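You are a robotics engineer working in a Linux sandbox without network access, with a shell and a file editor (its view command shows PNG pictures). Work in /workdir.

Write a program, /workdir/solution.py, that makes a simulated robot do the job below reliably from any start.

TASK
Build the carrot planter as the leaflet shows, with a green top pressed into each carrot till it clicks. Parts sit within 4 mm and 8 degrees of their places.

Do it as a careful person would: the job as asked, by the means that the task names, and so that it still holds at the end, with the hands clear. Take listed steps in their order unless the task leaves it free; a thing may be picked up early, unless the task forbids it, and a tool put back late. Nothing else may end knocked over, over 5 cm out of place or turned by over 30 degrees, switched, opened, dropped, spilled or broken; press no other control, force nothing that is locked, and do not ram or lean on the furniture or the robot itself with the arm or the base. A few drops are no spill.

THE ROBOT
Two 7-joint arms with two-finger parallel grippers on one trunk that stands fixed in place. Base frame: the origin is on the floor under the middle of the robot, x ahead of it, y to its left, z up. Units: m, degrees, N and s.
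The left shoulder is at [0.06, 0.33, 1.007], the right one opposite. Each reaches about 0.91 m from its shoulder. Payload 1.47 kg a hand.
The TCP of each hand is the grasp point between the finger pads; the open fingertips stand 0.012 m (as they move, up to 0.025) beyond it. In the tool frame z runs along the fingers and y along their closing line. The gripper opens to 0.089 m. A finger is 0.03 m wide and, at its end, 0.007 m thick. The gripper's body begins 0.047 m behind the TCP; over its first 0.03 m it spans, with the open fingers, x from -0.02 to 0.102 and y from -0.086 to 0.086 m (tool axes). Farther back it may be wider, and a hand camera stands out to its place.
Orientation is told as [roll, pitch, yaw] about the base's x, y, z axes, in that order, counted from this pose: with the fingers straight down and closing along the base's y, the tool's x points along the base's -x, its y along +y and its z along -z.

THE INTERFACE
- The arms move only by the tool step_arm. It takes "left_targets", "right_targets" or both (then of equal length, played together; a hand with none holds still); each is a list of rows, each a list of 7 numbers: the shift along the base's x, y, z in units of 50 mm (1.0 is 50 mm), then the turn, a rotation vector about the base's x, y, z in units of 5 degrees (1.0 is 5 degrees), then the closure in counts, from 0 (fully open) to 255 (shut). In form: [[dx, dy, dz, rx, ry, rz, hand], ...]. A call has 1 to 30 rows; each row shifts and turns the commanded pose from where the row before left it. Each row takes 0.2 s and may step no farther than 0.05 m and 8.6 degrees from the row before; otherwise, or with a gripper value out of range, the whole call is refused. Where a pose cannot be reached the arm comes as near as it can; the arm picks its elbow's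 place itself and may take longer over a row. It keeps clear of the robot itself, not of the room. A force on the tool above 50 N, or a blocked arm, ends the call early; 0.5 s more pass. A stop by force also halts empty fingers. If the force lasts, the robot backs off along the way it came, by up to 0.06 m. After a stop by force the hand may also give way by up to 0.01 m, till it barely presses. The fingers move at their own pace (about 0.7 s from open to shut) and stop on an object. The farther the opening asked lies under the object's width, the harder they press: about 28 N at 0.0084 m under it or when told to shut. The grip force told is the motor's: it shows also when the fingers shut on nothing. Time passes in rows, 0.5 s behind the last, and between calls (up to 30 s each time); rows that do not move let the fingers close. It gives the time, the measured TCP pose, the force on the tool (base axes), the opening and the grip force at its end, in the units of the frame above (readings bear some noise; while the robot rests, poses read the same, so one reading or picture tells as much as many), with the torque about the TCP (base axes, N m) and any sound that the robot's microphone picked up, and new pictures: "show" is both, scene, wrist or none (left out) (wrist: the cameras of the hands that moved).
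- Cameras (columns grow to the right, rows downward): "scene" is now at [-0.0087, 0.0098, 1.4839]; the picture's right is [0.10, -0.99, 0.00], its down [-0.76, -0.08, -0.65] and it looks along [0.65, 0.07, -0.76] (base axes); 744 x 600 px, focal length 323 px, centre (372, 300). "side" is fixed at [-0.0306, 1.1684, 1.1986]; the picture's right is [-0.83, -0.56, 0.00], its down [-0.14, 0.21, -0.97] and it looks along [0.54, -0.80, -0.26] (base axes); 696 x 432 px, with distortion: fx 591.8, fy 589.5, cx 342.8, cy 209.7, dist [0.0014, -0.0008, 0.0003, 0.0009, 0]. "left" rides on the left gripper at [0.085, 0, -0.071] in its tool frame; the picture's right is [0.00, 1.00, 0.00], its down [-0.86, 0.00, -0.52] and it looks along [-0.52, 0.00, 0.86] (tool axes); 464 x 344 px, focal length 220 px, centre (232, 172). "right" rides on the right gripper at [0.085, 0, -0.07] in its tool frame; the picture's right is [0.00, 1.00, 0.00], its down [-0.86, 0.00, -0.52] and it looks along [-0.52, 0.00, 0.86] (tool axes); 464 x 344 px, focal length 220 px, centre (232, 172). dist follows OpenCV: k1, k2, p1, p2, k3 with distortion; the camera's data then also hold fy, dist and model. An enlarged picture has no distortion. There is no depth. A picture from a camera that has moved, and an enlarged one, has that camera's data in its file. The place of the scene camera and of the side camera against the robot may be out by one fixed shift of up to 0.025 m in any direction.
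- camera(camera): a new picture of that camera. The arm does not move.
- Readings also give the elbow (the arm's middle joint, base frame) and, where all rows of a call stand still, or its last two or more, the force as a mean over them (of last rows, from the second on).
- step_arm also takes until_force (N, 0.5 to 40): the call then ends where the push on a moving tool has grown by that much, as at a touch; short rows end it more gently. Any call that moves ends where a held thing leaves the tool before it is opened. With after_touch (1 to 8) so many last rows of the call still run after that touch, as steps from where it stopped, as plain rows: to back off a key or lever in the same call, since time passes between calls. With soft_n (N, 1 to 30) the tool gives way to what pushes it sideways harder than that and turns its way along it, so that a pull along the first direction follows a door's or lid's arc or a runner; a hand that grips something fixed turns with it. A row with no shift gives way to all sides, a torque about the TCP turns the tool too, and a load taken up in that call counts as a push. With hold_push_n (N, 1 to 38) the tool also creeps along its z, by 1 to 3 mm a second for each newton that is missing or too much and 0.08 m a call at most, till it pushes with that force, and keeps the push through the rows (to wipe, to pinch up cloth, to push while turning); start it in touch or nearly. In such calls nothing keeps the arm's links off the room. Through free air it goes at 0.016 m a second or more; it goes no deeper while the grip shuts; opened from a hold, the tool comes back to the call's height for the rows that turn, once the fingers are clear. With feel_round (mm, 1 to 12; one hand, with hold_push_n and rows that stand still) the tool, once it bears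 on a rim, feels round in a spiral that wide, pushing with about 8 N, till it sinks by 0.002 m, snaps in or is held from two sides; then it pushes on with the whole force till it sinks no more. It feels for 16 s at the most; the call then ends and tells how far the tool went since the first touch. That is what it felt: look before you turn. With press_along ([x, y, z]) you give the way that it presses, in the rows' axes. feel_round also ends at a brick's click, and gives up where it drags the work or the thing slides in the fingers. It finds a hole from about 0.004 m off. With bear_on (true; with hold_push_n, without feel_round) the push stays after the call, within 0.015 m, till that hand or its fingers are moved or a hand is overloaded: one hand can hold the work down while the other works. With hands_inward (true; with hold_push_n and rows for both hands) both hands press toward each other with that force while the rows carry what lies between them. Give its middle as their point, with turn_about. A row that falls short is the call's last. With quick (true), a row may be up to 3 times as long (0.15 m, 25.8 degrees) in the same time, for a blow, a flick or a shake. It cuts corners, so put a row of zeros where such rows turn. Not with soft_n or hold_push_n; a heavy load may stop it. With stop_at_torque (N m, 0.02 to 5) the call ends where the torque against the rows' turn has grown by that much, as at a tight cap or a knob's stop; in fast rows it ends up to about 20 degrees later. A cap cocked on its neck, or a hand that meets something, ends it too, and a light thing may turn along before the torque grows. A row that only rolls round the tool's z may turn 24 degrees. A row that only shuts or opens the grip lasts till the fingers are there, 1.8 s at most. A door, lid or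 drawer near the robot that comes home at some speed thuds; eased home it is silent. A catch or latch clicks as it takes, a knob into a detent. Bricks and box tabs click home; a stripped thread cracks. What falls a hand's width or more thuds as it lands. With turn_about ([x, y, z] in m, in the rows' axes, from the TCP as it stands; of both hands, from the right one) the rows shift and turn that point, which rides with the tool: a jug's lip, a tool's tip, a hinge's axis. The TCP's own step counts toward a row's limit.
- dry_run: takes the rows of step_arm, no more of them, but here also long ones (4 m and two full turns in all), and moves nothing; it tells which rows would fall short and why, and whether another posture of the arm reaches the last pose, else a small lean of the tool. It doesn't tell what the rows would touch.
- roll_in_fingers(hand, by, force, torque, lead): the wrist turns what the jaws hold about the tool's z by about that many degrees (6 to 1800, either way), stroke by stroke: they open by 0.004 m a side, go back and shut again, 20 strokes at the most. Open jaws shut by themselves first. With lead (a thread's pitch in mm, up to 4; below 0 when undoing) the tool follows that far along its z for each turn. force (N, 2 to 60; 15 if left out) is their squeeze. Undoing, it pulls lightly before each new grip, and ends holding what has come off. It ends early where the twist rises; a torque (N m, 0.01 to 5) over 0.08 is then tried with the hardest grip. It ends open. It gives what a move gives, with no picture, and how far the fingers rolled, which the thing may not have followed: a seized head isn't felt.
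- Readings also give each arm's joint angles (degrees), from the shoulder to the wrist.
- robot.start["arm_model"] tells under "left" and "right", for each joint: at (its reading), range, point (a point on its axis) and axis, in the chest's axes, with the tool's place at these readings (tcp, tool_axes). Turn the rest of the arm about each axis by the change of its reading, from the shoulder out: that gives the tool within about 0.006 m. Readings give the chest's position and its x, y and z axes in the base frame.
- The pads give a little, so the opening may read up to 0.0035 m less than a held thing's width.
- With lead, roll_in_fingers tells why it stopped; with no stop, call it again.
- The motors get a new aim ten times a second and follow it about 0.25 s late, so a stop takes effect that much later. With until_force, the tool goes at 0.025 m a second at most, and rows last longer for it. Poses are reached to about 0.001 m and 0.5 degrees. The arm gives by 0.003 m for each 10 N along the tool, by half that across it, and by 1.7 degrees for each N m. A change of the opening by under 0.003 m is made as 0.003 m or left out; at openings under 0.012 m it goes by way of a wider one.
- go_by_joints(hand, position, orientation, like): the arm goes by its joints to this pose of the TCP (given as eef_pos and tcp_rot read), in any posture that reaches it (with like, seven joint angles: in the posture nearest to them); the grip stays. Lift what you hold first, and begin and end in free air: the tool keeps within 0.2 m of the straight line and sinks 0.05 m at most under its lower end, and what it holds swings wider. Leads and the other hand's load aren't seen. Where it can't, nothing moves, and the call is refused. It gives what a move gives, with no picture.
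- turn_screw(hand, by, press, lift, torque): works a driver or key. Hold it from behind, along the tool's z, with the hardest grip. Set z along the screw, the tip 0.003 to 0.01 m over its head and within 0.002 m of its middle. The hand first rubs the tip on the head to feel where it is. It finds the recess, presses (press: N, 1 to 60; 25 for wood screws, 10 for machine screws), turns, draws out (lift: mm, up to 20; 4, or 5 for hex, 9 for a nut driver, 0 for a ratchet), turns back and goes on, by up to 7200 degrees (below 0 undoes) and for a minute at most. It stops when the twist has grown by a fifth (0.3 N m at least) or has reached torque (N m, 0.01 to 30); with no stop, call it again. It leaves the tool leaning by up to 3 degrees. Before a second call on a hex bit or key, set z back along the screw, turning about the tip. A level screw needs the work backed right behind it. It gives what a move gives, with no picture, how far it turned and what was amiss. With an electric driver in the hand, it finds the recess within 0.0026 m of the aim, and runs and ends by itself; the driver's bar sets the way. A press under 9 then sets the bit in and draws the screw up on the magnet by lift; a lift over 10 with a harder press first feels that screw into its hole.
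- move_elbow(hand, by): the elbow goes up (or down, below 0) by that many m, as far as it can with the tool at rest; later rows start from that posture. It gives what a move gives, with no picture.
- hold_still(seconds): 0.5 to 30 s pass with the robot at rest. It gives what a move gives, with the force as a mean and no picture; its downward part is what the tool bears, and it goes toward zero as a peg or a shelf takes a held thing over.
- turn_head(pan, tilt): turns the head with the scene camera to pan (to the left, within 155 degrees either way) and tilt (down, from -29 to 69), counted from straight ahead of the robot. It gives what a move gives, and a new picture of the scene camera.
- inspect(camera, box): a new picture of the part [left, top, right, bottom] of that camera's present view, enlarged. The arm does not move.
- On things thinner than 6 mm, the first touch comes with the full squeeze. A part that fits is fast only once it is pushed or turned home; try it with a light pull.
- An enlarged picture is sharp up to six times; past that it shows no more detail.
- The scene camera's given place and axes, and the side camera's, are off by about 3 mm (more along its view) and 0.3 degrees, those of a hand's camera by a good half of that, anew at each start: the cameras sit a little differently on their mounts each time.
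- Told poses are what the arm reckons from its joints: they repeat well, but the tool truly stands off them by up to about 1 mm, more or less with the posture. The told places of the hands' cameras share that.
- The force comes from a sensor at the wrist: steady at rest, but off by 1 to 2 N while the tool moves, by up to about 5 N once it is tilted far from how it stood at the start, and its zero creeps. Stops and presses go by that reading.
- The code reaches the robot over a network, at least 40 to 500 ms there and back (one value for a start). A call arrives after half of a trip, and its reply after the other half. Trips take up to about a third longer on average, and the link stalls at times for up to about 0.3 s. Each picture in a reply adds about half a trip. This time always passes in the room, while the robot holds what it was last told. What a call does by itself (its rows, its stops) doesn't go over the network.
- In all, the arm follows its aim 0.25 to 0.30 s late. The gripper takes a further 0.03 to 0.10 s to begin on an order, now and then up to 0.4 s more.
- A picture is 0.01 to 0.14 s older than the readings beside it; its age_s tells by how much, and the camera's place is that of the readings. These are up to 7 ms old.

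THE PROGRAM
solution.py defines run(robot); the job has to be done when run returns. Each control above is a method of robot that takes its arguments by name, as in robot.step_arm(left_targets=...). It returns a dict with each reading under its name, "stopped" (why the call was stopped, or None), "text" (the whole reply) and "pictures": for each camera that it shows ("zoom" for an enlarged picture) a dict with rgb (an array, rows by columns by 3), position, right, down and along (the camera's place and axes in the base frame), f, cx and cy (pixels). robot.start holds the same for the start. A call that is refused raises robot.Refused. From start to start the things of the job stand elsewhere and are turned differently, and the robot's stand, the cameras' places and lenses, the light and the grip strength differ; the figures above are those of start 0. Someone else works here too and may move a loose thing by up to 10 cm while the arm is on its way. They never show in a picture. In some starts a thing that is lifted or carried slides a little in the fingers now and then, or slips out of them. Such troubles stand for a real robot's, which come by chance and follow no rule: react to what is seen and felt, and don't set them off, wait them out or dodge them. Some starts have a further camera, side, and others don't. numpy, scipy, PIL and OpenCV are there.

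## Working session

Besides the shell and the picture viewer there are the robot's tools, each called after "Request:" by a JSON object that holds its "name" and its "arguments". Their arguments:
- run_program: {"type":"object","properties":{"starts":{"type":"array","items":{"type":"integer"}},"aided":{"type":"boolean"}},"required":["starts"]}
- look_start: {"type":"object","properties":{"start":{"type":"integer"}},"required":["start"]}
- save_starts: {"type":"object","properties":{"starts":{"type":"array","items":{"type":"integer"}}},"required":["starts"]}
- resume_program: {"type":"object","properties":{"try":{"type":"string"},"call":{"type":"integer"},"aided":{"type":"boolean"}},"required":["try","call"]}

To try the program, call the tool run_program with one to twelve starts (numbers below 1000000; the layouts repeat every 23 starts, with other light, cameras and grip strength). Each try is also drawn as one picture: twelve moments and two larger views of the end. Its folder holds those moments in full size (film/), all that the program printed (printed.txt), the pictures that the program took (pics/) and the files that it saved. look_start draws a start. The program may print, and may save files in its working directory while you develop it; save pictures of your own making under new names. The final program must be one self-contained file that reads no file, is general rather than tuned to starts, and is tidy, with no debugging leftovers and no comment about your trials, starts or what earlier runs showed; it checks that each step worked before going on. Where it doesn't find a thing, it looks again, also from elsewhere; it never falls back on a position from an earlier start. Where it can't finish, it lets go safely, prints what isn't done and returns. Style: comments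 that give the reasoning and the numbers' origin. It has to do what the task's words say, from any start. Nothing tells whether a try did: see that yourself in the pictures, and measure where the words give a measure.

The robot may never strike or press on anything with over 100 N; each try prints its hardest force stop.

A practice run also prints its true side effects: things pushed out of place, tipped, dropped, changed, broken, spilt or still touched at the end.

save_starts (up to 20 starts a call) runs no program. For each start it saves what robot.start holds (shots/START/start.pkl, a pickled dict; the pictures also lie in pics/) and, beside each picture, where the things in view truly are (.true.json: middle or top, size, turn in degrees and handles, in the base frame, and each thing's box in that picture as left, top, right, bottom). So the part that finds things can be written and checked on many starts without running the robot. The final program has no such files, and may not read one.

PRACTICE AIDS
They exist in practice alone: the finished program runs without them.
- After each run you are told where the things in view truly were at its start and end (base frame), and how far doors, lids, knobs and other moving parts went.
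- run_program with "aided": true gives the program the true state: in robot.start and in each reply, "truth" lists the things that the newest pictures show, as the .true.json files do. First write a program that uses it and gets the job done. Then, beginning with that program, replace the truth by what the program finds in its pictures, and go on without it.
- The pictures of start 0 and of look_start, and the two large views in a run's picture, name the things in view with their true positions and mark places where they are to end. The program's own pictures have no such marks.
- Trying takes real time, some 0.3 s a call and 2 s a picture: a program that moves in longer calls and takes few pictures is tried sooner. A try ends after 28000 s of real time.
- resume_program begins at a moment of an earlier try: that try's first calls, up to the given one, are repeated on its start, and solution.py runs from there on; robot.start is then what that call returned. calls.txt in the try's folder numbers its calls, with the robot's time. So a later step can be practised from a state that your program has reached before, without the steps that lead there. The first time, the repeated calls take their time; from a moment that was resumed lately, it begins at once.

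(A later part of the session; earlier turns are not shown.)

```bash
cd /workdir && cp dev/final_049.py solution.py && cat src/70_job.py
```

```text
# ----------------------------------------------------------------------------------------------------------
# Taking a part and putting it in
# ----------------------------------------------------------------------------------------------------------

# The wrist's force reading errs by up to 2 N in motion, so this is the lightest touch that can be told.
TOUCH = 2.5
# Holes and grooves catch a part from just under 1 mm off. A miss is mostly due to the arm's scatter, so the
# middle is tried several times, and only then spots around it.
AROUND = np.vstack([np.zeros((5, 3)), circle(0, 0, 0.8, 0, 6)[[0, 3, 1, 4, 2, 5]], circle(0, 0, 1.8, 0, 12)[1::2]])


def settle(rig, hand, T):
    if not rig.glide(hand, T, 5, until_force=8):
        raise Setback(f"the {hand} hand met something")


def go_to(rig, hand, chain, opening):
    """Takes a hand, with its jaws set, to the first of some postures."""
    rig.make_room(hand, chain)
    rig.jaws(hand, opening)
    rig.travel(hand, chain[0])


def look_again(rig, hand, part):
    """A last close look before a part is touched, since someone may have moved it."""
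    points = apply(part.T, part.kind.points)
    expected = raised(part.T, max(0, np.max(ground(points, -3) - points[:, 2])))
    views = look_at(rig, (hand, "scene"), points)
    if not recognise(rig, part, views, spread((2, 2, 0.5), (1, 1, 4)), expected):
        found = search(part.kind, views, rig.others(part), [part.T])
        part.T, part.doubtful = part.T if found is None else found, True
        raise Setback(f"the {part.kind.name} is not where it was")


def look_after(rig, hand, part, expected):
    """Finds how a part has come to lie that the hand has just left."""
    views = look_at(rig, (hand, "scene"), apply(expected, part.kind.points))
    found = search(part.kind, views, rig.others(part), [expected])
    part.T = expected if found is None else found
    if found is None:
        raise Setback(f"the {part.kind.name} isn't seen where it was left")
    note("laid", part, part.T, 1); say("   off", np.round(difference(part.T, expected), 1))


def shove(rig, move):
    """Nudges a part out of a corner with the shut fingertips. A part this light slides with well under 5 N."""
    part, hand, planned, tip = move.part, move.hand, move.part.T, apply(move.start, fingertip(0) * EZ)
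    go_to(rig, hand, move.chain, 0)
    look_again(rig, hand, part)
    part.shoves += 1
    start = pose((apply(part.T @ inv(planned), tip) - tip) * (1, 1, 0)) @ move.start
    settle(rig, hand, backed(start, 35))
    rig.glide(hand, start, 1.6, until_force=TOUCH)
    say("short by", (inv(start) @ rig.tool(hand))[:3, 3].round(1), rig.force(hand).round(1))
    if difference(rig.tool(hand), start)[0] < 3:
        rig.glide(hand, pose(move.stroke) @ start, 2.5, until_force=5)
    settle(rig, hand, backed(pose(-5 * unit(move.stroke)) @ rig.aim(hand), APPROACH))
    look_after(rig, hand, part, move.goal)


def take(rig, move):
    """Grasps and lifts the part. Returns False, with nothing touched, if a closer look calls for another grasp."""
    part, hand, pinch = move.part, move.hand, move.pinch
    go_to(rig, hand, np.vstack(move.chains), pinch.width + 2 * pinch.play)
    look_again(rig, hand, part)
    lying = levelled(part) @ move.turn
    # The grasp may shift a little on the pads if the hand has more room so, or has met something.
    shifts = np.array(list(itertools.product((0, -1.5, 1.5), (0, -0.7, 0.7, -1.4, 1.4), (0, -1))))
    tools = lying @ move.grasp @ pose(shifts)
    costs = tightness(tools, pinch.width, pinch.play, rig.scenery(part)) + np.abs(shifts) @ (0.6, 0.9, 1.2)
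    if costs.min() == np.inf:
        return False
    settle(rig, hand, backed(tools[costs.argmin()], 30))
    for _ in range(3):
        tool = tools[costs.argmin()]
        settle(rig, hand, backed(tool, 22))
        unloaded = rig.force(hand)
        rig.glide(hand, tool, 1.6, until_force=TOUCH)
        say("short by", (inv(tool) @ rig.tool(hand))[:3, 3].round(1), rig.force(hand).round(1), shifts[costs.argmin()])
        if difference(rig.tool(hand), tool)[0] < 3:
            break
        away = (tools - tool)[:, :2, 3]
        costs += 4 * ramp(np.linalg.norm(away, axis=1), 2, 0.5) - away @ (rig.force(hand) - unloaded)[:2]
    else:
        raise Setback(f"the fingers met something on their way to the {part.kind.name}")
    rig.jaws(hand, 0)
    say("gripped", rig.opening(hand), pinch.width, rig.force(hand).round(1))
    # The pads give by up to 3.5 mm.
    if not max(EMPTY, pinch.width - 4.5) < rig.opening(hand) < pinch.width + 3:
        rig.jaws(hand, pinch.width + 2 * pinch.play)
        raise Setback(f"the jaws haven't closed well on the {part.kind.name}")
    rig.held[hand], rig.snapped, move.origin = (part, inv(rig.tool(hand)) @ lying), False, lying
    if not rig.glide(hand, raised(tool, LIFT), 5, until_force=20):
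        raise Setback(f"the {part.kind.name} is stuck")
    say("lifted", rig.opening(hand))
    if gaps(part.solids, KIT.solids) < 3:
        rig.lower(hand, -30, 5, until_force=20)
    return True


def measure(rig, move, slack):
    """Finds how the part sits in the hand, if it has shifted by about `slack`; else by searching more widely.

    It may slide along the pads and turn about their closing line. Flat faces can't rock between them.
    """
    part, hand = move.part, move.hand
    views = look_at(rig, CAMERAS, apply(part.T, part.kind.points))
    R, pivot, results = np.kron(np.eye(2), rig.tool(hand)[:3, :3]), apply(part.T, move.pinch.spot), []
    for size in (slack, 3 * slack, 7):
        rock = 0.15 if move.pinch.flat else size
        prior = R @ spread((size, 0.5, size), (rock, 2.5 * size, rock)) @ R.T
        results.append(fit(part.kind, part.T, views, rig.scenery(part), prior, pivot))
        if results[-1][2] > 0.65:
            break
    T, _, share = max(results, key=lambda result: result[2])
    note(f"in hand {len(views)}v {len(results)}", part, T, share)
    if share < 0.4:
        raise Setback(f"the {part.kind.name} can't be made out in the hand")
    part.T, rig.held[hand] = T, (part, inv(rig.tool(hand)) @ T)
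    if part.kind is TOP:
        # A carrot stands loosely, so its hole is measured in the same views.
        carrot = rig.occupant(PLACES[CARROT][[place is move.place for place in PLACES[TOP]].index(True)])
        T, _, share = fit(CARROT, carrot.place, views, rig.scenery(carrot), spread((1, 1, 0.5), 0.6))
        say("   crown", apply(T, 100 * EZ).round(1), share)
        if share > 0.5:
            move.goal = pose(apply(T, 100 * EZ) - 10 * EZ, move.goal[:3, :3])


def enter(rig, move, offset):
    """Lowers the part into its place by feel. Returns False if it meets something on the way."""
    part, hand, entry = move.part, move.hand, HANDLING[move.part.kind].entry
    goal, seat = pose(offset) @ move.goal, rig.held[hand][1]
    heights = part.kind.corners @ goal[2, :3]
    foot = part.kind.corners[heights < heights.min() + 0.5]

    def height():
        return (part.T - goal)[2] @ np.append(foot.mean(0), 1)

    rig.trim(hand, raised(goal, entry + 2) @ inv(seat), apply(seat, foot))
    unloaded = rig.force(hand)[2]
    free = rig.lower(hand, height() - entry + 4.5, 0.6, until_force=TOUCH)
    say("ENTER", free, offset[:2].round(1), height() - entry, rig.force(hand)[2] - unloaded)
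    if not free or rig.force(hand)[2] > unloaded + 1.2:
        return False
    # If the hand goes all the way down, it aims a little deeper, in order to feel the bottom.
    for force in (4, 8):
        if height() < move.slide + 6 or rig.glide(hand, raised(goal, move.slide + 4) @ inv(seat), 3, until_force=force):
            rig.glide(hand, raised(goal, move.slide or -3) @ inv(seat), 0.8, until_force=force)
        say("down", height(), move.slide, rig.force(hand).round(1))
        if height() < move.slide + 3.5:
            return True
    return False


def let_go(rig, hand, release):
    """Opens each finger by `release` and draws the hand back."""
    rig.held.clear()
    rig.jaws(hand, rig.opening(hand) + 1 + 2 * release)
    settle(rig, hand, backed(rig.aim(hand), APPROACH))


def put(rig, move):
    """Carries the part to its place and lowers it in, while the free hand watches from the side."""
    part, hand, handling = move.part, move.hand, HANDLING[move.part.kind]
    rig.travel(hand, move.chains[1][2])
    # The hand's own camera tells least about what lies square to the closing line.
    closing, mouth = rig.tool(hand)[:3, 1], move.place[:3, 3] + handling.entry * EZ
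    rig.aim_camera(OTHER[hand], mouth + np.outer((3, HOVER), EZ), 260,
                   lambda outward: 6 * (1 - np.abs(outward @ closing)), (part,))
    measure(rig, move, 2.5)
    snapshot(rig)
    for offset in AROUND:
        for _ in range(3):
            if np.max(difference(inv(rig.held[hand][1]), move.grasp)) > 2.5:
                adapt(rig, move)
                say("adapted", move.slide)
            above = raised(pose(offset) @ move.goal, handling.entry + 3)
            if difference(above, part.T)[1] > 20:
                rig.lower(hand, -10, 5)
                rig.travel(hand, move.chains[1][2])
            rig.glide(hand, above @ inv(rig.held[hand][1]), 4, until_force=4)
            measure(rig, move, 0.8)
            if np.max(difference(above, part.T)) < 2.5:
                break
        if difference(above, part.T)[0] > 6:
            raise Setback(f"something is in the way of the {part.kind.name}")
        if enter(rig, move, offset):
            break
        rig.lower(hand, part.middle[2] - apply(above, part.kind.middle)[2], 5)
    else:
        raise Setback(f"the {part.kind.name} doesn't go in")
    let_go(rig, hand, handling.release)
    part.T = move.goal
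    confirm(rig, part, look_at(rig, CAMERAS, apply(part.T, part.kind.points)), move.goal)


def set_down(rig, hand, tool, release):
    """Lowers the hand toward a pose until the part touches, and lets go."""
    if rig.glide(hand, raised(tool, 12), 5, until_force=4):
        rig.glide(hand, tool, 1.6, until_force=TOUCH)
    let_go(rig, hand, release)


def lay(rig, move):
    """Puts the part down on a free spot and looks how it has come to lie."""
    part, hand = move.part, move.hand
    rig.travel(hand, move.chains[1][2])
    set_down(rig, hand, raised(move.goal @ move.grasp, move.slide), 4)
    look_after(rig, hand, part, move.goal)


def press(rig, top):
    """Takes a top by its faces, which turns it into line, and pushes on its collar with the fingertips."""
    # The jaws must close across the planter, so the hand can only lean along it. Until the click, the collar ends
    # 15 mm above the place, and the fingertips have to pass over it.
    R = np.vstack(rot(EX, np.arange(-40, 41, 10))[:, None] @ [axes(-EZ, side * EY) for side in (-1, 1)])
    heights = 18 + 7 * np.abs(R[:, 1, 2] / R[:, 2, 2])
    tools, obstacles = backed(top.place @ pose(heights[:, None] * EZ, R), fingertip(8)), rig.scenery(top)
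    costs, options = tightness(tools, 8, 17, obstacles) + tightness(tools, 8, 0, obstacles), []
    for hand, i in itertools.product(HANDS, np.flatnonzero(costs < np.inf)):
        chain, cost = way_cost(rig, hand, tools[i], 10, 42, obstacles, rig.joints(hand))
        options.append((costs[i] + cost + len(top.tries) * RANDOM.random(), hand, tools[i], chain))
    cost, hand, tool, chain = min(options, key=lambda option: option[0], default=(np.inf,) * 4)
    if cost == np.inf:
        raise Setback("no hand can press the top")
    top.tries.append((hand, None))
    say("press", hand, cost, angle(tool[:3, 2], -EZ))
    go_to(rig, hand, chain, 42)
    settle(rig, hand, tool)
    rig.jaws(hand, 0)
    if not 4 < rig.opening(hand) < 11:
        top.place, top.doubtful = None, rig.opening(hand) < EMPTY
        raise Setback(f"the jaws shut to {rig.opening(hand):.0f} mm on the top")
    # The arm is springy, so the push grows by a few newtons a step, to beyond the 35 N that a push fit may need.
    # It also bends sideways under the load, which is evened out by giving way to the sideways force.
    unloaded, push = rig.force(hand), np.zeros(3)
    for _ in range(25):
        if rig.snapped or push[2] > 39:
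            top.clicked = True
            break
        rig.glide(hand, pose([*(0.3 * push[:2]), -2.5]) @ rig.aim(hand), 1.3)
        push = rig.force(hand) - unloaded
        say("push", rig.opening(hand), (rig.tool(hand) - tool)[:3, 3].round(1), push.round(1))
    rig.glide(hand, pose(np.append(tool[:2, 3], rig.tool(hand)[2, 3]), tool[:3, :3]), 3)
    let_go(rig, hand, 4)
    confirm(rig, top, look_at(rig, CAMERAS, apply(top.place, TOP.points)), top.place)
    if not top.clicked:
        raise Setback("the top hasn't clicked home")


# ----------------------------------------------------------------------------------------------------------
# The job
# ----------------------------------------------------------------------------------------------------------

def withdraw(rig, hand):
    """Brings a hand out into free air: upward if it holds a part, else opened and the way that has most room."""
    if hand in rig.held:
        for _ in range(5):
            if gaps(rig.held[hand][0].solids, rig.scenery(rig.held[hand][0])) < 12:
                rig.lower(hand, -20, 5, until_force=20)
        return
    if rig.closure[hand] == 255:
        rig.jaws(hand, rig.opening(hand) + 7)
    tool, solids = rig.tool(hand), hand_solids(rig.opening(hand))
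    if gaps(placed(tool, solids), rig.scenery()) < 15:
        ways = np.array([np.linspace(tool, end, 6) for end in (backed(tool, APPROACH), raised(tool, APPROACH))])
        rig.glide(hand, ways[gaps(placed(ways, solids), rig.scenery(), 1).sum(1).argmax(), -1], 5, until_force=15)


def free_hands(rig, move):
    """After a setback: a part that is still held goes back to where it was taken from."""
    for hand in HANDS:
        withdraw(rig, hand)
    if rig.held:
        rig.travel(move.hand, move.chains[0][2])
        set_down(rig, move.hand, move.origin @ inv(rig.held[move.hand][1]), move.pinch.play)


def loose_tops(rig):
    return [part for part in rig.parts if part.kind is TOP and part.place is not None and not part.clicked]


def check_planter(rig):
    """Takes the hands away and looks whether the tops and the sign still stand in their places."""
    for hand in HANDS:
        rig.rest(hand)
    views = [rig.photograph("scene", rectangle(0, -30, 40, 150, 110))]
    for part in rig.parts:
        if part.kind in (TOP, SIGN):
            # One view tells little about depth, so the fit may hardly move the part: it is there or it isn't.
            confirm(rig, part, views, part.T, 0.3)


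def build(rig):
    """Does one step after the other. After any setback it frees the hands and looks at everything afresh."""
    move, setbacks, unsure = None, 0, True
    unsure = UNSURE or not RESUME  # dev
    # The 16 parts take about 25 moves, counting those that are laid aside first.
    for _ in range(100):
        try:
            if unsure:
                free_hands(rig, move)
                if setbacks > 24:
                    return
                take_stock(rig, min(setbacks / 3, 1))
                unsure = False
            snapshot(rig)
            for top in loose_tops(rig):
                press(rig, top)
                snapshot(rig)
            if not open_places(rig):
                check_planter(rig)
                return
            kind = open_places(rig)[0][0]
            move = choose(rig, kind)
            if not move:
                for part in rig.parts:
                    part.tries.clear()
                raise Setback(f"no {kind.name} is seen that can be taken")
            announce(rig, move)
            move.part.tries.append((move.hand, move.pinch))
            if isinstance(move, Shove):
                shove(rig, move)
            elif take(rig, move):
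                (lay if move.place is None else put)(rig, move)
            else:
                continue
            move.part.tries.clear()
        except Setback as setback:
            print(f"Setback: {setback}")
            unsure, setbacks = True, setbacks + 1


def clear_away(rig):
    """Sets down what is still held, on whatever is under it, and folds the arms up."""
    for hand in list(rig.held):
        rig.lower(hand, rig.tool(hand)[2, 3] - TABLE_Z, 3, until_force=TOUCH)
        let_go(rig, hand, 4)
    for hand in HANDS:
        rig.rest(hand)


def run(robot):
    rig = Rig(robot, [Part(kind, pose(SLOTS[kind][i]) if kind in SLOTS else None)
                      for kind, places in PLACES.items() for i in range(len(places))])
    try:
        find_kit(rig)
        build(rig)
        clear_away(rig)
    except Setback as setback:
        print(f"Stopped: {setback}")
    undone = [f"{kind.name} not put in" for kind, _ in open_places(rig)]
    undone += ["top not pressed home"] * len(loose_tops(rig))
    print("Not done: " + ", ".join(undone) if undone else "The planter is built.")
```

```bash
cd /workdir && cat src/60_plan.py
```

```text
# ----------------------------------------------------------------------------------------------------------
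# Choosing a grasp that suits both where a part lies and where it is to go
# ----------------------------------------------------------------------------------------------------------

# The hand comes in along its fingers from this far, lifts a part by this much, and halts this far over a mouth.
APPROACH, LIFT, HOVER = 55.0, 50.0, 28.0


class Pinch:
    """All the ways of closing the jaws across one spot of a part, as tool poses in the part's frame.

    The hand may swing round the closing line, and the spot may lie on the pads at several depths behind the
    fingertips and offsets from their middle. `cost` tells how unwelcome the pinch is, `play` how much wider
    the jaws stand on each side as they come. A `rough` pinch only serves to bring the part into the open; in a
    `flat` one the part can't rock between the pads.
    """

    def __init__(self, spot, closing, width, depths, offsets=(0,), cost=0.0, play=5.0, rough=False, flat=False):
        self.spot, self.width, self.play, self.rough, self.flat = np.array(spot, float), width, play, rough, flat
        swing, depth, offset = np.array(list(itertools.product(range(36), depths, offsets)), float).T
        R = rot(closing, 10 * swing) @ axes(closing, EY if abs(closing[0]) > 0.5 else EX)[:, [1, 2, 0]]
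        on_pad = np.column_stack([offset, 0 * offset, fingertip(width) - depth])
        self.grasps = pose(self.spot - np.einsum("nij,nj->ni", R, on_pad), R).reshape(36, -1, 4, 4)
        self.costs = (cost + 8 / depth + (offset / 8) ** 2).reshape(36, -1)


class Handling:
    """How a kind of part is handled.

    `turns` leave it as good as before, `entry` is how deep it goes into its place, `slide` how much of that
    it may slide on its own where the fingers can't follow, and `release` how far each finger then opens.
    """

    def __init__(self, pinches, turns, entry, slide, release):
        self.pinches, self.turns = pinches, turns
        self.entry, self.slides, self.release = entry, np.linspace(0, slide, int(slide / 3) + 2), release


def top_pinches():
    """A top goes in held across its leaves or by their faces.

    Where it is hemmed in, it is first brought out: by a slanting pinch on the leaves, by its length, across
    its collar, or by the collar's rim, which is all that stands above a lying top's faces. The pads' friction
    of 0.5 holds up to 26 degrees off the line between their touching points. The slants stay well within
    that, or the top would be squeezed out like a pip.
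    """
    depths, offsets = (2, 3.5, 5), (-11, -6, 0, 6, 11)
    rough = functools.partial(Pinch, play=3, rough=True)
    return ([Pinch((0, 0, 45), EY, 32, depths + (9,), offsets, play=3), Pinch((0, 0, 38), EX, 8, (12,), flat=True)]
            + [rough((0, slant / 20, 40), rot(EX, slant) @ EY, 33, depths, (-4, 0, 4), cost=2) for slant in (-18, 18)]
            + [rough((0, 0, 30), rot(EX, slant) @ EZ, 60, depths, (-6, 0, 6), cost=4) for slant in (-10, 0, 10)]
            + [rough((0, 0, 11.5), EY, 14, depths, (-11, 11), cost=4)]
            + [rough((x, 0, 11.5), EZ, 3, (3,), offsets, cost=6, play=4.5) for x in (-6.2, 6.2)])


# With the corner of its pads, a slanting hand still gets at the edges of a board that lies flat.
TO_CORNER = (-12.5, -7, 0, 7, 12.5)
HANDLING = {
    SIDE_PANEL: Handling([Pinch((0, y, 40), EX, 6, (13,), cost=abs(y) / 20, play=7, flat=True) for y in (0, 40)]
                         + [Pinch((0, y, 27), EZ, 54, (2, 6), TO_CORNER, 8 + y / 20, rough=y > 40)
                            for y in (0, 40, 100)],
                         SIDE_PANEL.same, POST_Z - BASE_Z, 52, 4),
    END_PANEL: Handling([Pinch((0, 0, 49), EX, 6, (5,), play=6, flat=True),
                         Pinch((0, 0, 46), EY, 38.8, (2, 6), TO_CORNER, cost=6, play=4),
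                         Pinch((0, 0, 27), EZ, 54, (2, 6), TO_CORNER, cost=6, play=4, rough=True),
                         Pinch((0, 10, 27), EX, 6, (8,), cost=2, flat=True, rough=True)],
                        END_PANEL.same, POST_Z - BASE_Z, 40, 4),
    SOIL: Handling([Pinch((0, y, 4), EX, 58, (3, 8), cost=y / 15, flat=True, rough=y > 42) for y in (0, 42, 100)],
                   SOIL.same, 12, 6, 4),
    CARROT: Handling([Pinch((0, 0, 86), EY, 29, (5, 10), (-8, 0, 8), play=4)]
                     + [Pinch((0, 0, z), EY, width, (3, 6), (-10, 0, 10), 3 + abs(z - 55) / 20, 3.5, True)
                        for z, width in ((15, 17.5), (32, 22.5), (50, 26), (88, 29))],
                     pose(R=rot(EZ, np.arange(0, 360, 15))), 70, 12, 2.5),
    TOP: Handling(top_pinches(), TOP.same, 10, 2, 2),
    SIGN: Handling([Pinch((0, 0, 112), EX, 10, (13,), flat=True), Pinch((0, 0, 106), EY, 72, (2, 10), cost=2)]
                   + [Pinch((0, 0, 62), closing, 10, (3, 10), cost=1, flat=True) for closing in (EX, EY)]
                   + [Pinch((0, y, z), closing, width, (2, 5), TO_CORNER, 6, rough=True) for y, z, closing, width
                      in ((0, 106, EY, 72), (0, 60, EY, 10), (0, 30, EY, 10), (26, 106, EZ, 42))],
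                   SIGN.same, SOCKET_Z - BASE_Z, 4, 4)}


def tightness(tools, width, play, obstacles):
    """The cost of putting the hand at each of the poses with its jaws a little open; infinite if it won't fit.

    The first two obstacles are the table and the mat, which the fingertips may all but touch.
    """
    costs = np.full(tools.shape[:-2], np.inf)
    fits = tools[..., 2, 2] < 0.2
    total = angle(tools[fits][:, :3, 2], -EZ) / 20
    for solids, others, least, ample in ((finger_solids(width + 2 * play), obstacles[2:], 0.5, 4),
                                         (palm_solids(width + 2 * play), obstacles, 2, 14),
                                         (finger_solids(width + 2 * play), obstacles[:2], -0.7, -0.6),
                                         (finger_solids(width), obstacles[:2], -0.7, 0.5)):
        if not fits.any():
            return costs
        gap = gaps(placed(tools[fits], solids), others, ample)
        fits[fits], total = gap > least, (total + 4 * ramp(gap, ample, least) ** 2)[gap > least]
    costs[fits] = total
    return costs


@dataclasses.dataclass
class Move:
    """A way to bring a part to a goal: into a place of the planter or, if `place` is None, onto a free spot.

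    The tool goes to `part.T @ turn @ grasp` and later to `slide` above `goal @ grasp`. `chains` are the
    arm's postures at these two ends, as way_cost gives them.
    """
    part: Part
    hand: str
    pinch: Pinch
    turn: np.ndarray
    grasp: np.ndarray
    goal: np.ndarray
    slide: float
    place: np.ndarray
    chains: list
    cost: float
    origin: np.ndarray = None


def backed(T, distance):
    return T @ pose(-distance * EZ)


def levelled(part):
    """The pose to grasp a part by. A lying carrot or top may be rolled about its length; the jaws needn't be."""
    x, y, z = part.T[2, :3]
    if abs(z) < 0.7 and (part.kind is CARROT or part.kind is TOP and abs(y) < 0.17):
        return part.kind.at(part.middle, axes(part.T[:3, 2], np.copysign(1, x) * EZ))
    return part.T


def reach_cost(rig, hand, tools):
    """A quick guess at how hard the tool poses are to reach."""
    length = stretch(hand, inv(rig.calibration.base) @ tools)
    return np.where(length > 642, np.inf, 4 * ramp(length, 570, 640))


def way_cost(rig, hand, tool, rise, opening, obstacles, near):
    """Postures for the tool's pose, drawn back and raised; and their cost, if the hand is free between them."""
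    passed = np.array([T for share in (0.15, 0.35, 0.65, 1)
                       for T in (backed(tool, share * APPROACH), raised(tool, share * rise))])
    # The pose drawn back is reached by go_by_joints, which ends up to 2 mm off.
    room = gaps(placed(passed, hand_solids(opening)), obstacles, 4)
    if room.min() < 0.3 or room[-2] < 3:
        return None, np.inf
    return rig.posture(hand, [backed(tool, APPROACH), tool, raised(tool, rise)], obstacles, near)


def plan(rig, part, goals, place, ignored):
    """The cheapest Move that brings the part to one of the goal poses, or None.

    All grasps are first priced by the room around the hand. The arm's postures take longer to work out, so
    they are priced only for the cheapest grasp of the moment, until one stays the cheapest. The more often
    a part has been tried, the more chance has a say, and a pinch that has failed twice with one hand is barred.
    """
    handling, obstacles, aside = HANDLING[part.kind], rig.scenery(part, *ignored), place is None
    ends = [levelled(part) @ handling.turns, (np.array(goals)[:, None] @ handling.turns).reshape(-1, 4, 4)]
    slides = (0, 2, 5, 9) if aside else handling.slides
    rises = LIFT, (LIFT if aside else handling.entry + HOVER)
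    rows, room, slid, tools = [], [[], []], [], []
    for pinch in handling.pinches:
        if pinch.rough and not aside:
            continue
        palm, fingers = (gaps(placed(pinch.grasps, solids(pinch.width)), part.kind.solids)
                         for solids in (palm_solids, finger_solids))
        costs = np.where((palm > 3) & (fingers > -1.5), pinch.costs, np.inf)
        picks = ends[0][:, None, None] @ pinch.grasps
        chance = min(len(part.tries), 3) * (RANDOM.uniform(1, 3) + RANDOM.uniform(0, 2, (36, 1)))
        costs = costs + chance + tightness(picks, pinch.width, pinch.play, obstacles)
        swings, variants = np.nonzero(costs.min(0) < np.inf)
        puts = ends[1][:, None] @ pinch.grasps[swings, variants]
        put_costs, heights = np.full(puts.shape[:2], np.inf), np.zeros(puts.shape[:2])
        for slide in slides:
            worth = put_costs > 0.3 * slide
            again = np.full(worth.shape, np.inf)
            again[worth] = tightness(raised(puts[worth], slide), pinch.width, handling.release, obstacles) + 0.3 * slide
            heights[again < put_costs], put_costs = slide, np.minimum(again, put_costs)
        rows += [(pinch, pinch.grasps[s, v], len(tools) + s) for s, v in zip(swings, variants)]
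        tools += list(pinch.grasps[:, 0])
        room[0].append(costs[:, swings, variants])
        room[1].append(put_costs)
        slid.append(heights)
    if not rows:
        return None
    room, slid, group = [np.hstack(costs) for costs in room], np.hstack(slid), [row[2] for row in rows]
    # Grasps that differ only by the spot on the pads share their postures.
    guessed = [2.5 + np.array([reach_cost(rig, hand, end[:, None] @ tools) for hand in HANDS]) for end in ends]
    priced, chains = [np.full(guess.shape, np.nan) for guess in guessed], {}
    barred = np.array([[part.tries.count((hand, row[0])) > 1 for row in rows] for hand in HANDS])
    for step in range(250):
        costs = [room[e] + np.where(np.isnan(priced[e]), guessed[e] + 0.04 * step, priced[e])[:, :, group]
                 for e in (0, 1)]
        totals = np.where(barred, np.inf, costs[0].min(1) + costs[1].min(1))
        h, row = np.unravel_index(totals.argmin(), totals.shape)
        if totals[h, row] == np.inf:
            break
        (pinch, grasp, g), hand, chosen = rows[row], HANDS[h], [cost[h, :, row].argmin() for cost in costs]
        for e, i in enumerate(chosen):
            if np.isnan(priced[e][h, i, g]):
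                slide, near = (slid[i, row], chains[0, h, chosen[0], g][2]) if e else (0, rig.joints(hand))
                chains[e, h, i, g], priced[e][h, i, g] = way_cost(
                    rig, hand, raised(ends[e][i] @ grasp, slide), rises[e] - slide,
                    pinch.width + 2 * (handling.release if e else pinch.play), obstacles, near)
                break
        else:
            return Move(part, hand, pinch, handling.turns[chosen[0]], grasp, ends[1][chosen[1]], slid[chosen[1], row],
                        place, [chains[e, h, i, g] for e, i in enumerate(chosen)], totals[h, row])
    return None


def open_spots(rig, part, near):
    """A few free spots near a point to lay a part on, in easy reach and with its upper end toward a shoulder.

    The mat is preferred, for parts stand out better there than on the table's wood.
    """
    spots = np.pad(grid(np.arange(-225, 40, 15.0), np.arange(-540, 541, 20.0)).reshape(-1, 2), ((0, 0), (0, 1)))
    shoulders = apply(rig.calibration.base, [SHOULDER[hand] for hand in HANDS])
    toward = (shoulders[np.linalg.norm(spots[:, None] - shoulders, axis=2).argmin(1)] - spots)[:, :2]
    lying = part.kind.rests[np.argmin([np.ptp((part.kind.corners @ R.T)[:, 2]) for R in part.kind.rests])]
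    chosen = []
    for swerve in (0, -50, 50, -90, 90):
        R = rot(EZ, np.degrees(np.arctan2(toward[:, 1], toward[:, 0])) + swerve) @ lying
        poses = pose(spots - R @ part.kind.middle, R)
        points = part.kind.corners @ R.swapaxes(1, 2) + poses[:, None, :3, 3]
        levels = ground(points + 20 * unit(points - spots[:, None]))
        poses[:, 2, 3] += levels[:, 0] - points[..., 2].min(1)
        room = gaps(placed(poses, part.kind.solids), rig.scenery(part)[2:], 45)
        costs = (np.abs(np.linalg.norm(toward, axis=1) - 500) / 50 + np.linalg.norm(spots - near, axis=1) / 150
                 + 6 * ramp(room, 45, 10) - levels[:, 0] / 2 + RANDOM.uniform(0, 0.3, len(spots)))
        costs[(np.ptp(levels, axis=1) > 0) | (room < 10) | (points[..., 0].min(1) < -250)] = np.inf
        chosen += [poses[costs.argmin()]] * bool(costs.min() < np.inf)
    return chosen


def cheapest(moves):
    return min(filter(None, moves), key=lambda move: move.cost, default=None)


def plan_in(rig, part, *ignored):
    """The Move that brings a part to the next open place of its kind, or None."""
    place = next(place for kind, place in open_places(rig) if kind is part.kind)
    # A top may go in askew: the jaws that press it home turn it into line.
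    return plan(rig, part, place @ pose(R=rot(EZ, np.arange(-45, 46, 15) if part.kind is TOP else [0])), place, ignored)


def plan_aside(rig, part, *ignored):
    """The Move that lays a part on a spot from which it can go in, or None."""
    for near in (part.middle, (-100, MIDDLE_Y, 0)):
        spots = open_spots(rig, part, near)
        move = plan(rig, part, spots, None, ignored) if spots else None
        if move and plan_in(rig, Part(part.kind, move.goal), part):
            return move
    return None


@dataclasses.dataclass
class Shove:
    """A push on a part with the shut fingertips, by `stroke` from the tool pose `start`."""
    part: Part
    hand: str
    start: np.ndarray
    stroke: np.ndarray
    goal: np.ndarray
    chain: np.ndarray
    cost: float
    pinch = None


def sift(price, costs, *rows):
    """Adds a price to the costs of some rows, and drops those that are then out of the question."""
    costs = costs + price(*rows) if len(costs) else costs
    return [column[costs < np.inf] for column in (costs, *rows)]


def random_pushes(rig, hand, part, obstacles, count=60000):
    """Pushes that meet the part and for which the hand has room: their costs, first tool poses, and strokes."""
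    def meets(tools, ways):
        before, after = (gaps(placed(pose(step * unit(ways)) @ tools, finger_solids(0)), part.solids, 3)
                         for step in (0, 15))
        return np.where((before > 2.5) & (after < -1.5), 0, np.inf)

    def room(tools, *more):
        return reach_cost(rig, hand, tools) + tightness(tools, 0, 0, np.concatenate([obstacles, MAT[None], *more]))

    headings = rot(EZ, RANDOM.uniform(0, 360, 3 * count)).reshape(3, -1, 3, 3)
    R, ways = headings[0] @ rot(EY, 180 - 65 * RANDOM.random(count) ** 1.5) @ headings[1], headings[2] @ EX
    # A part that lies alongside something only gets out lengthwise, so a good share of the pushes go that way.
    ways[::3] = unit(np.outer(ways[::3] @ part.T[:3, 2], part.T[:3, 2] * (1, 1, 0)) + 0.05 * ways[::3])
    tips = apply(part.T, RANDOM.choice(part.kind.skin[0], count)) - 20 * ways + RANDOM.normal(0, (7, 7, 0), (count, 3))
    # The fingertips go nearly down to the ground or, over racks and blocks, only a little below some spot of the part.
    floor = ground(tips) + RANDOM.uniform(1.5, 4, count)
    floor[::2] = np.maximum(floor, tips[:, 2] - 5)[::2]
    tips[:, 2] = floor + np.abs(R[:, 2, :2]) @ (15.5, 7)
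    pushes = np.zeros(count), backed(pose(tips, R), fingertip(0)), ways
    for price in (lambda tools, _: reach_cost(rig, hand, tools), meets, lambda tools, _: room(tools, part.solids)):
        pushes = sift(price, *pushes)
    if not len(pushes[0]):
        return pushes
    # Few poses may be left, so each is tried with many strokes.
    costs, starts, ways = (np.resize(column, (4000, *column.shape[1:])) for column in pushes)
    ways = np.einsum("nij,nj->ni", rot(EZ, RANDOM.normal(0, RANDOM.choice((3, 40), len(ways)))), ways)
    pushes = sift(meets, costs, starts, ways * RANDOM.uniform(20, 35 + part.kind.radius, (len(ways), 1)))
    for share in (1, 0.6, 0.3):
        pushes = sift(lambda tools, strokes: room(pose(share * strokes) @ tools) / 3, *pushes)
    chosen = np.argsort(pushes[0] + RANDOM.uniform(0, 40, len(pushes[0])))[:200]
    return [column[chosen] for column in pushes]


def pushed(part, starts, strokes, obstacles):
    """Where each push leaves a part, and whether it jams on the way.

    In small steps the part slides and swings out of the fingers, which also drag it along a little, and then
    out of whatever it has met.
    """
    skin, T, worst = part.kind.skin[0], pose(0 * strokes) @ part.T, 0
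    near = obstacles[1:][gaps(obstacles[1:, None], part.solids, 150) < 30 + part.kind.radius]
    probes, gyration = circle(0, 0, 3, 0, 8), 0.5 * part.kind.radius
    bedding = depths(apply(part.T, skin), near).clip(min=0) if len(near) else 0
    for share in np.linspace(0, 1, 50):
        tools = inv(pose(share * strokes) @ starts)
        for sunk, allowed, drag in ((lambda points: depths(apply(tools, points), finger_solids(0)), 0, 0.6),
                                    (lambda points: depths(points, near) + 0 * points[..., 0], bedding, 0)):
            points = apply(T, skin)
            deep, centres = (sunk(points) - allowed).clip(min=0), points.mean(1)
            spots = points[np.arange(len(T)), deep.argmax(1)]
            ways = unit(drag * unit(strokes) - unit(sunk(spots[:, None] + probes).clip(min=-9) @ probes))
            levers = np.cross(spots - centres, ways)[:, 2] / gyration
            steps = deep.max(1) / (1 + levers ** 2)
            T = pose(centres + steps[:, None] * ways, spin(2, steps * levers / gyration)) @ pose(-centres) @ T
            worst = np.maximum(worst, deep.max(1))
    return T, worst > 2 + np.linalg.norm(strokes, axis=1) / 40


def remoteness(rig, kind, poses):
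    """For each pose, how far the part is from the nearer shoulder."""
    return cdist(apply(poses, kind.points).mean(1), apply(rig.calibration.base, list(SHOULDER.values()))).min(1)


def openness(rig, kind, poses, obstacles):
    """For each pose, the mean room around the part and where a hand would be. Being in easy reach counts, too."""
    points = apply(poses, kind.points)
    above = points.mean(1)[:, None] + np.vstack([circle(-20, 0, 50, 50, 8), circle(-50, 0, 80, 100, 12)])
    room = sum(np.clip(-depths(spots, obstacles[2:]), 0, 50).mean(1) for spots in (points, above))
    return room - 0.05 * remoteness(rig, kind, poses).clip(min=700)


def plan_shove(rig, hand, part):
    """Of many random pushes, the one after which a part is the easiest to take, or at least lies more openly."""
    obstacles, shoves = rig.scenery(part), []
    costs, starts, strokes = random_pushes(rig, hand, part, obstacles)
    if not len(costs):
        return None
    ends, jams = pushed(part, starts, strokes, obstacles)
    gain = openness(rig, part.kind, ends, obstacles) - openness(rig, part.kind, part.T[None], obstacles)
    ease = 40 - 25 * np.tanh(gain / 8)
    for pinch in HANDLING[part.kind].pinches:
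        tools = np.vstack(levelled(part) @ part.kind.same[:, None] @ pinch.grasps[::2, pinch.costs[0].argmin()])
        now, then = (tightness(T, pinch.width, pinch.play + 3, obstacles) + reach_cost(rig, hand, T)
                     for T in (tools, ends[:, None] @ inv(part.T) @ tools))
        # A grasp that seems to have room already has been found useless.
        ease = np.minimum(ease, np.where(now < np.inf, np.inf, then).min(1) + pinch.costs.min())
    costs += ease + 30 * jams + np.linalg.norm(strokes, axis=1) / 30
    # No part is to get near the table's front edge, even if it goes along for the whole stroke; or out of reach.
    now, swung, carried = (apply(T, part.kind.points)[..., 0].min(-1) for T in (part.T, ends, pose(strokes) @ part.T))
    costs += np.where(np.minimum(swung, carried) < min(now - 2, -265), np.inf, 20 * ramp(swung, -220, -270))
    costs += 0.6 * np.subtract(*(remoteness(rig, part.kind, T).clip(min=800) for T in (ends, part.T[None])))
    if part.kind is CARROT:
        # A carrot rests on its belly, 64 mm from its tip. If that drops off the mat, it may roll off the table, so
        # this is a last resort. It may also roll along with the fingers instead of swinging out of them.
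        now, *then = ((MAT[:2, 4] - np.abs((T @ (0, 0, 64, 1))[..., :2] - MAT[:2, 3])).min(-1).clip(max=20)
                      for T in (part.T, ends, pose(strokes) @ part.T))
        costs += 50 * 0.75 ** part.shoves * (now > -3) * ramp(np.array(then), now, min(now - 5, 0)).sum(0)
    for i in np.argsort(costs)[:10]:
        end = pose(strokes[i]) @ starts[i]
        way = [backed(starts[i], APPROACH), starts[i], end, backed(end, APPROACH)]
        chain, cost = rig.posture(hand, way, obstacles, rig.joints(hand))
        if costs[i] + cost < np.inf and gaps(placed(np.array(way), hand_solids(0)), obstacles).min() > 0:
            shoves.append(Shove(part, hand, starts[i], strokes[i], ends[i], chain, costs[i] + cost))
    return cheapest(shoves)


def choose(rig, kind):
    """The next Move for a kind of part: straight to its place, else into the open, else a neighbour out of the way."""
    loose = [part for part in rig.parts if part.place is None and part.T is not None]
    wanted = [part for part in loose if part.kind is kind]
    # Twenty pushes carry a part farther than the mat is deep, so more of them won't help.
    worth_a_push = [part for part in wanted if part.shoves < 20]

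    def near(other, distance):
        return [part for part in wanted if other.kind is not kind and gaps(other.solids, part.solids, 200) < distance]

    return (cheapest(plan_in(rig, part) for part in wanted)
            or cheapest(plan_aside(rig, part) for part in wanted)
            or cheapest(plan_aside(rig, other) for other in loose
                        if any(plan_aside(rig, part, other) for part in near(other, 150)))
            or cheapest(plan_shove(rig, hand, part) for hand in HANDS for part in (worth_a_push * 3)[:5])
            or cheapest(plan_aside(rig, other) for other in loose if near(other, 40)))


def adapt(rig, move):
    """Works out the end of a Move anew for the way in which the part really sits in the hand."""
    handling, obstacles = HANDLING[move.part.kind], rig.scenery(move.part)
    goals, slides = move.goal @ handling.turns, handling.slides
    tools = pose(slides[:, None] * EZ) @ goals[:, None] @ inv(rig.held[move.hand][1])
    costs = tightness(tools, move.pinch.width, handling.release, obstacles) + 0.3 * slides
    for i in sorted(range(len(goals)), key=lambda i: difference(goals[i], move.goal)[1]):
        j = costs[i].argmin()
        if costs[i, j] < np.inf:
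            chain, cost = way_cost(rig, move.hand, tools[i, j], handling.entry + HOVER - slides[j],
                                   move.pinch.width + 2 * handling.release, obstacles, rig.joints(move.hand))
            if cost < np.inf:
                move.goal, move.slide, move.chains[1] = goals[i], slides[j], chain
                move.grasp = inv(rig.held[move.hand][1])
                return
    raise Setback(f"the {move.part.kind.name} sits too awry in the fingers")
```

```bash
cd /workdir && cat dev/drv_common.py dev/d2.py dev/d6.py build.sh final.sh
```

```text
# ---- development driver
import pickle, time, traceback
np.set_printoptions(precision=2, suppress=True, linewidth=200)
LOG = []; LAST = [None]
_call = Rig.call
def call(self, control, **kw):
    t = time.time()
    try: r = _call(self, control, **kw)
    except Setback as e:
        if "no way" not in str(e): print("REFUSED", len(LOG) + 1, e)
        LOG.append((control, kw, {}, 0))
        raise
    for p in (r.get("pictures") or {}).values(): LAST[0] = p
    LOG.append((control, kw, {k: v for k, v in r.items() if k != "pictures"}, time.time() - t))
    if r.get("stopped") and "as much as was asked" not in r["stopped"]: print("STOP", len(LOG), control, r["stopped"])
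    known = ("t:", "left", "right", "chest", "head pan", "stops so", "stopped", "hardest")
    extra = [l for l in r["text"].split("\n") if not l.startswith(known)] if "left_eef_pos" in r else []
    if extra: print("   TEXT", len(LOG), extra)
    return r
Rig.call = call
VIEWS = []
_photo = Rig.photograph
def photograph(self, camera, *a, **k):
    v = _photo(self, camera, *a, **k)
    v.number = len(LOG)
    VIEWS.append(dict(n=len(LOG), camera=camera, T=v.T, picture=dict(LAST[0], rgb=cv2.imencode(".jpg", np.asarray(LAST[0]["rgb"], np.uint8)[..., ::-1], [cv2.IMWRITE_JPEG_QUALITY, 96, cv2.IMWRITE_JPEG_SAMPLING_FACTOR, cv2.IMWRITE_JPEG_SAMPLING_FACTOR_444])[1].tobytes()), robot_solids=v.cover, balance=self.calibration.balance(camera), base=self.calibration.base.copy(), mounts=dict(self.calibration.mounts),
                      parts=[(p.kind.name, p.T) for p in self.parts], tools={h: self.tool(h) for h in HANDS}))
    return v
Rig.photograph = photograph
def save():
    pickle.dump((LOG, VIEWS), open("log.pkl", "wb"))
    pickle.dump(STATES, open("states.pkl", "wb"))
    print("calls", len(LOG), "real in calls", round(sum(l[3] for l in LOG)), "cpu", round(time.process_time()))
RIG = [None]
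NAMES = {'carrot top': TOP, 'long side panel': SIDE_PANEL, 'short end panel': END_PANEL, 'soil board': SOIL, 'garden sign': SIGN, 'wooden carrot': CARROT}
def say(*a): print(f"  [{len(LOG)}]", *[round(float(x), 2) if isinstance(x, float) else x for x in a])
def true_of(kind, T):
    best = None
    for l in LOG[::-1][:3]:
        th = l[2].get("truth") or []
        for t in (th["things"] if isinstance(th, dict) else th):
            if NAMES.get(t["name"]) is kind:
                d = apply(T, kind.middle) - apply(RIG[0].calibration.base, 1000 * np.array(t["centre"]))
                if best is None or np.linalg.norm(d) < np.linalg.norm(best[0]): best = d, t.get("tilt")
    return best if best and np.linalg.norm(best[0]) < 40 else ""
def note(what, part, T, share):
    say(what, part.kind.name, T[:3, 3].round(1), f"tilt {angle(T[:3, 2], EZ):.1f} share {share:.2f} moved", (T[:3, 3] - part.T[:3, 3]).round(1), Rotation.from_matrix(T[:3, :3] @ part.T[:3, :3].T).as_rotvec(degrees=True).round(1), "err", *true_of(part.kind, T))
def desc(m):
    if isinstance(m, Shove): return f"SHOVE {m.part.kind.name} {m.part.middle.round()} by {m.stroke.round()} t{angle(m.start[:3,2],-EZ):.0f} turn {difference(m.goal,m.part.T)[1]:.0f} c{m.cost:.0f}"
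    pk = m.part.T @ m.turn @ m.grasp; pt = m.goal @ m.grasp; pad = apply(inv(m.grasp), m.pinch.spot)
    return "ASIDE " * (m.place is None) + f"{m.part.kind.name} {m.part.middle.round()} {m.hand[0]} w{m.pinch.width:.0f} d{fingertip(m.pinch.width)-pad[2]:.1f} o{pad[0]:.0f} tilt {angle(pk[:3,2],-EZ):.0f}>{angle(pt[:3,2],-EZ):.0f} az{np.degrees(np.arctan2(pt[1,2],pt[0,2])):.0f} slide {m.slide:.0f} cost {m.cost:.1f}"
STATES = {}
KINDS = {k.name: k for k in NAMES.values()}
def snapshot(rig):
    import copy
    STATES[len(LOG)] = copy.deepcopy(dict(cal=vars(rig.calibration), parts=[dict(vars(p), kind=p.kind.name, tries=[]) for p in rig.parts], room=rig.room, aims=rig.aims, closure=rig.closure,
        held={h: (rig.parts.index(p), s) for h, (p, s) in rig.held.items()}))
    STATES["lenses"] = rig.lenses
    if len(LOG) > LIMIT and not rig.held: raise RuntimeError("limit")
def restore(robot, run, n):
    S = pickle.load(open(f"/workdir/runs/{run}/states.pkl", "rb")); s = S[n]
    parts = []
    for d in s["parts"]:
        parts.append(Part(KINDS[d["kind"]], None)); vars(parts[-1]).update(dict(d, kind=KINDS[d["kind"]], tries=[]))
    for p in parts:
        if p.place is not None: p.place = min(PLACES[p.kind], key=lambda T: difference(T, p.place)[0])
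    robot.start["pictures"] = S["lenses"]
    if "left_eef_pos" not in robot.start: robot.start.update({k: v for k, v in robot.hold_still(seconds=0.5).items() if k != "pictures"}); n += 1
    rig = RIG[0] = Rig(robot, parts)
    vars(rig.calibration).update(s["cal"]); rig.aims, rig.closure = s["aims"], s["closure"]
    rig.room = s["room"] if "room" in s else np.concatenate([ROOM, placed(pickle.load(open("/workdir/dev/leaflets.pkl", "rb"))[2], LEAFLET)])
    rig.held = {h: (parts[i], seat) for h, (i, seat) in s["held"].items()}
    LOG.extend([("old", {}, {}, 0)] * n)
    return rig
def stocked(part, found):
    if found is None or part.T is not None and difference(found, part.T)[0] > 4: say("stock", part.kind.name, part.T is not None and part.middle.round(), found is not None and apply(found, part.kind.middle).round())
def announce(rig, move): print(len(LOG), desc(move), rig.readings["t"])
_aim = Rig.aim_camera
def aim_camera(self, *a):
    ok = _aim(self, *a)
    if not ok: say("observer", False)
    return ok
Rig.aim_camera = aim_camera
def fresh(robot, tops):
    """resume without saved state: everything up to the carrots is built, and the tops at these places"""
    for h in HANDS:
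        if robot.hold_still(seconds=0.5)[h + "_gripper_force"] > 5:
            robot.step_arm(**{h + "_targets": [[0] * 6 + [170]]}); robot.step_arm(**{h + "_targets": [[0, 0, 0.2, 0, 0, 0, 170]] * 8}); LOG.extend([("old", {}, {}, 0)] * 2)
    robot.start.update(robot.hold_still(seconds=0.5))
    robot.start["pictures"] = {c: robot.camera(camera=c)["pictures"][c] for c in CAMERAS}; LOG.extend([("old", {}, {}, 0)] * 6)
    parts = []
    for kind, places in PLACES.items():
        for i, place in enumerate(places):
            p = Part(kind, None); parts.append(p)
            if kind is SIGN: p.T = pose(SLOTS[SIGN][0])
            elif kind is not TOP or i in tops: p.T = p.place = place; p.clicked = True; p.doubtful = False
    rig = Rig(robot, parts); find_kit(rig)
    return rig
_run = run
_init = Rig.__init__
def init(self, *a): _init(self, *a); RIG[0] = self
Rig.__init__ = init
def run(robot):
    try:
        if RESUME and RESUME[0] == "fresh":
            LOG.extend([("old", {}, {}, 0)] * RESUME[1]); rig = fresh(robot, RESUME[2]); AFTER(rig); build(rig); print("END", len(open_places(rig)))
        elif RESUME:
            rig = restore(robot, *RESUME); AFTER(rig); build(rig); print("END", len(open_places(rig)))
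        else: _run(robot)
    except Exception: print(traceback.format_exc()[-900:])
    finally:
        save()
        print("." + " " * 1990 + ".")
def AFTER(rig): pass
UNSURE = False
LIMIT = 1600
RESUME = None

_stock = take_stock; STOCKS = [0]
def take_stock(*a):
    STOCKS[0] += 1
    if STOCKS[0] > 9: raise RuntimeError("limit")
    _stock(*a)
UNSURE = False
LIMIT = 420
RESUME = None
MODE = "aside"; WHICH = (SIDE_PANEL,); UNTIL = END_PANEL
DONE = set()
_choose = choose
def choose(rig, kind):
    if kind is UNTIL: raise RuntimeError("all in")
    todo = [p for p in rig.parts if p.kind is kind and p.place is None and p.T is not None]
    if MODE == "aside" and kind in WHICH and not any(id(p) in DONE for p in todo):
        m = cheapest(plan_aside(rig, p) for p in todo)
        if m: DONE.add(id(m.part)); return m
    first = [p for p in todo if id(p) in DONE]
    return MODE == "aside" and first and plan_in(rig, first[0]) or _choose(rig, kind)
_stock = take_stock; STOCKS = [0]
def take_stock(*a):
    STOCKS[0] += 1
    if STOCKS[0] > 3: raise RuntimeError("limit")
    _stock(*a)
AROUND = AROUND[:6]
#!/bin/sh
# build.sh [driver]: joins src/*.py into dev/sol.py, and into solution.py (with a test driver if given)
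cd /workdir; cat src/*.py > dev/sol.py
if [ "$1" = "-" ]; then exit; fi
cat dev/sol.py "$@" > solution.py
#!/bin/sh
# the final program: src without the development lines
cd /workdir; cat src/*.py | grep -vE '^ *(say|note|snapshot|stocked|announce)\(|# dev$' > ${1:-solution.py}
```

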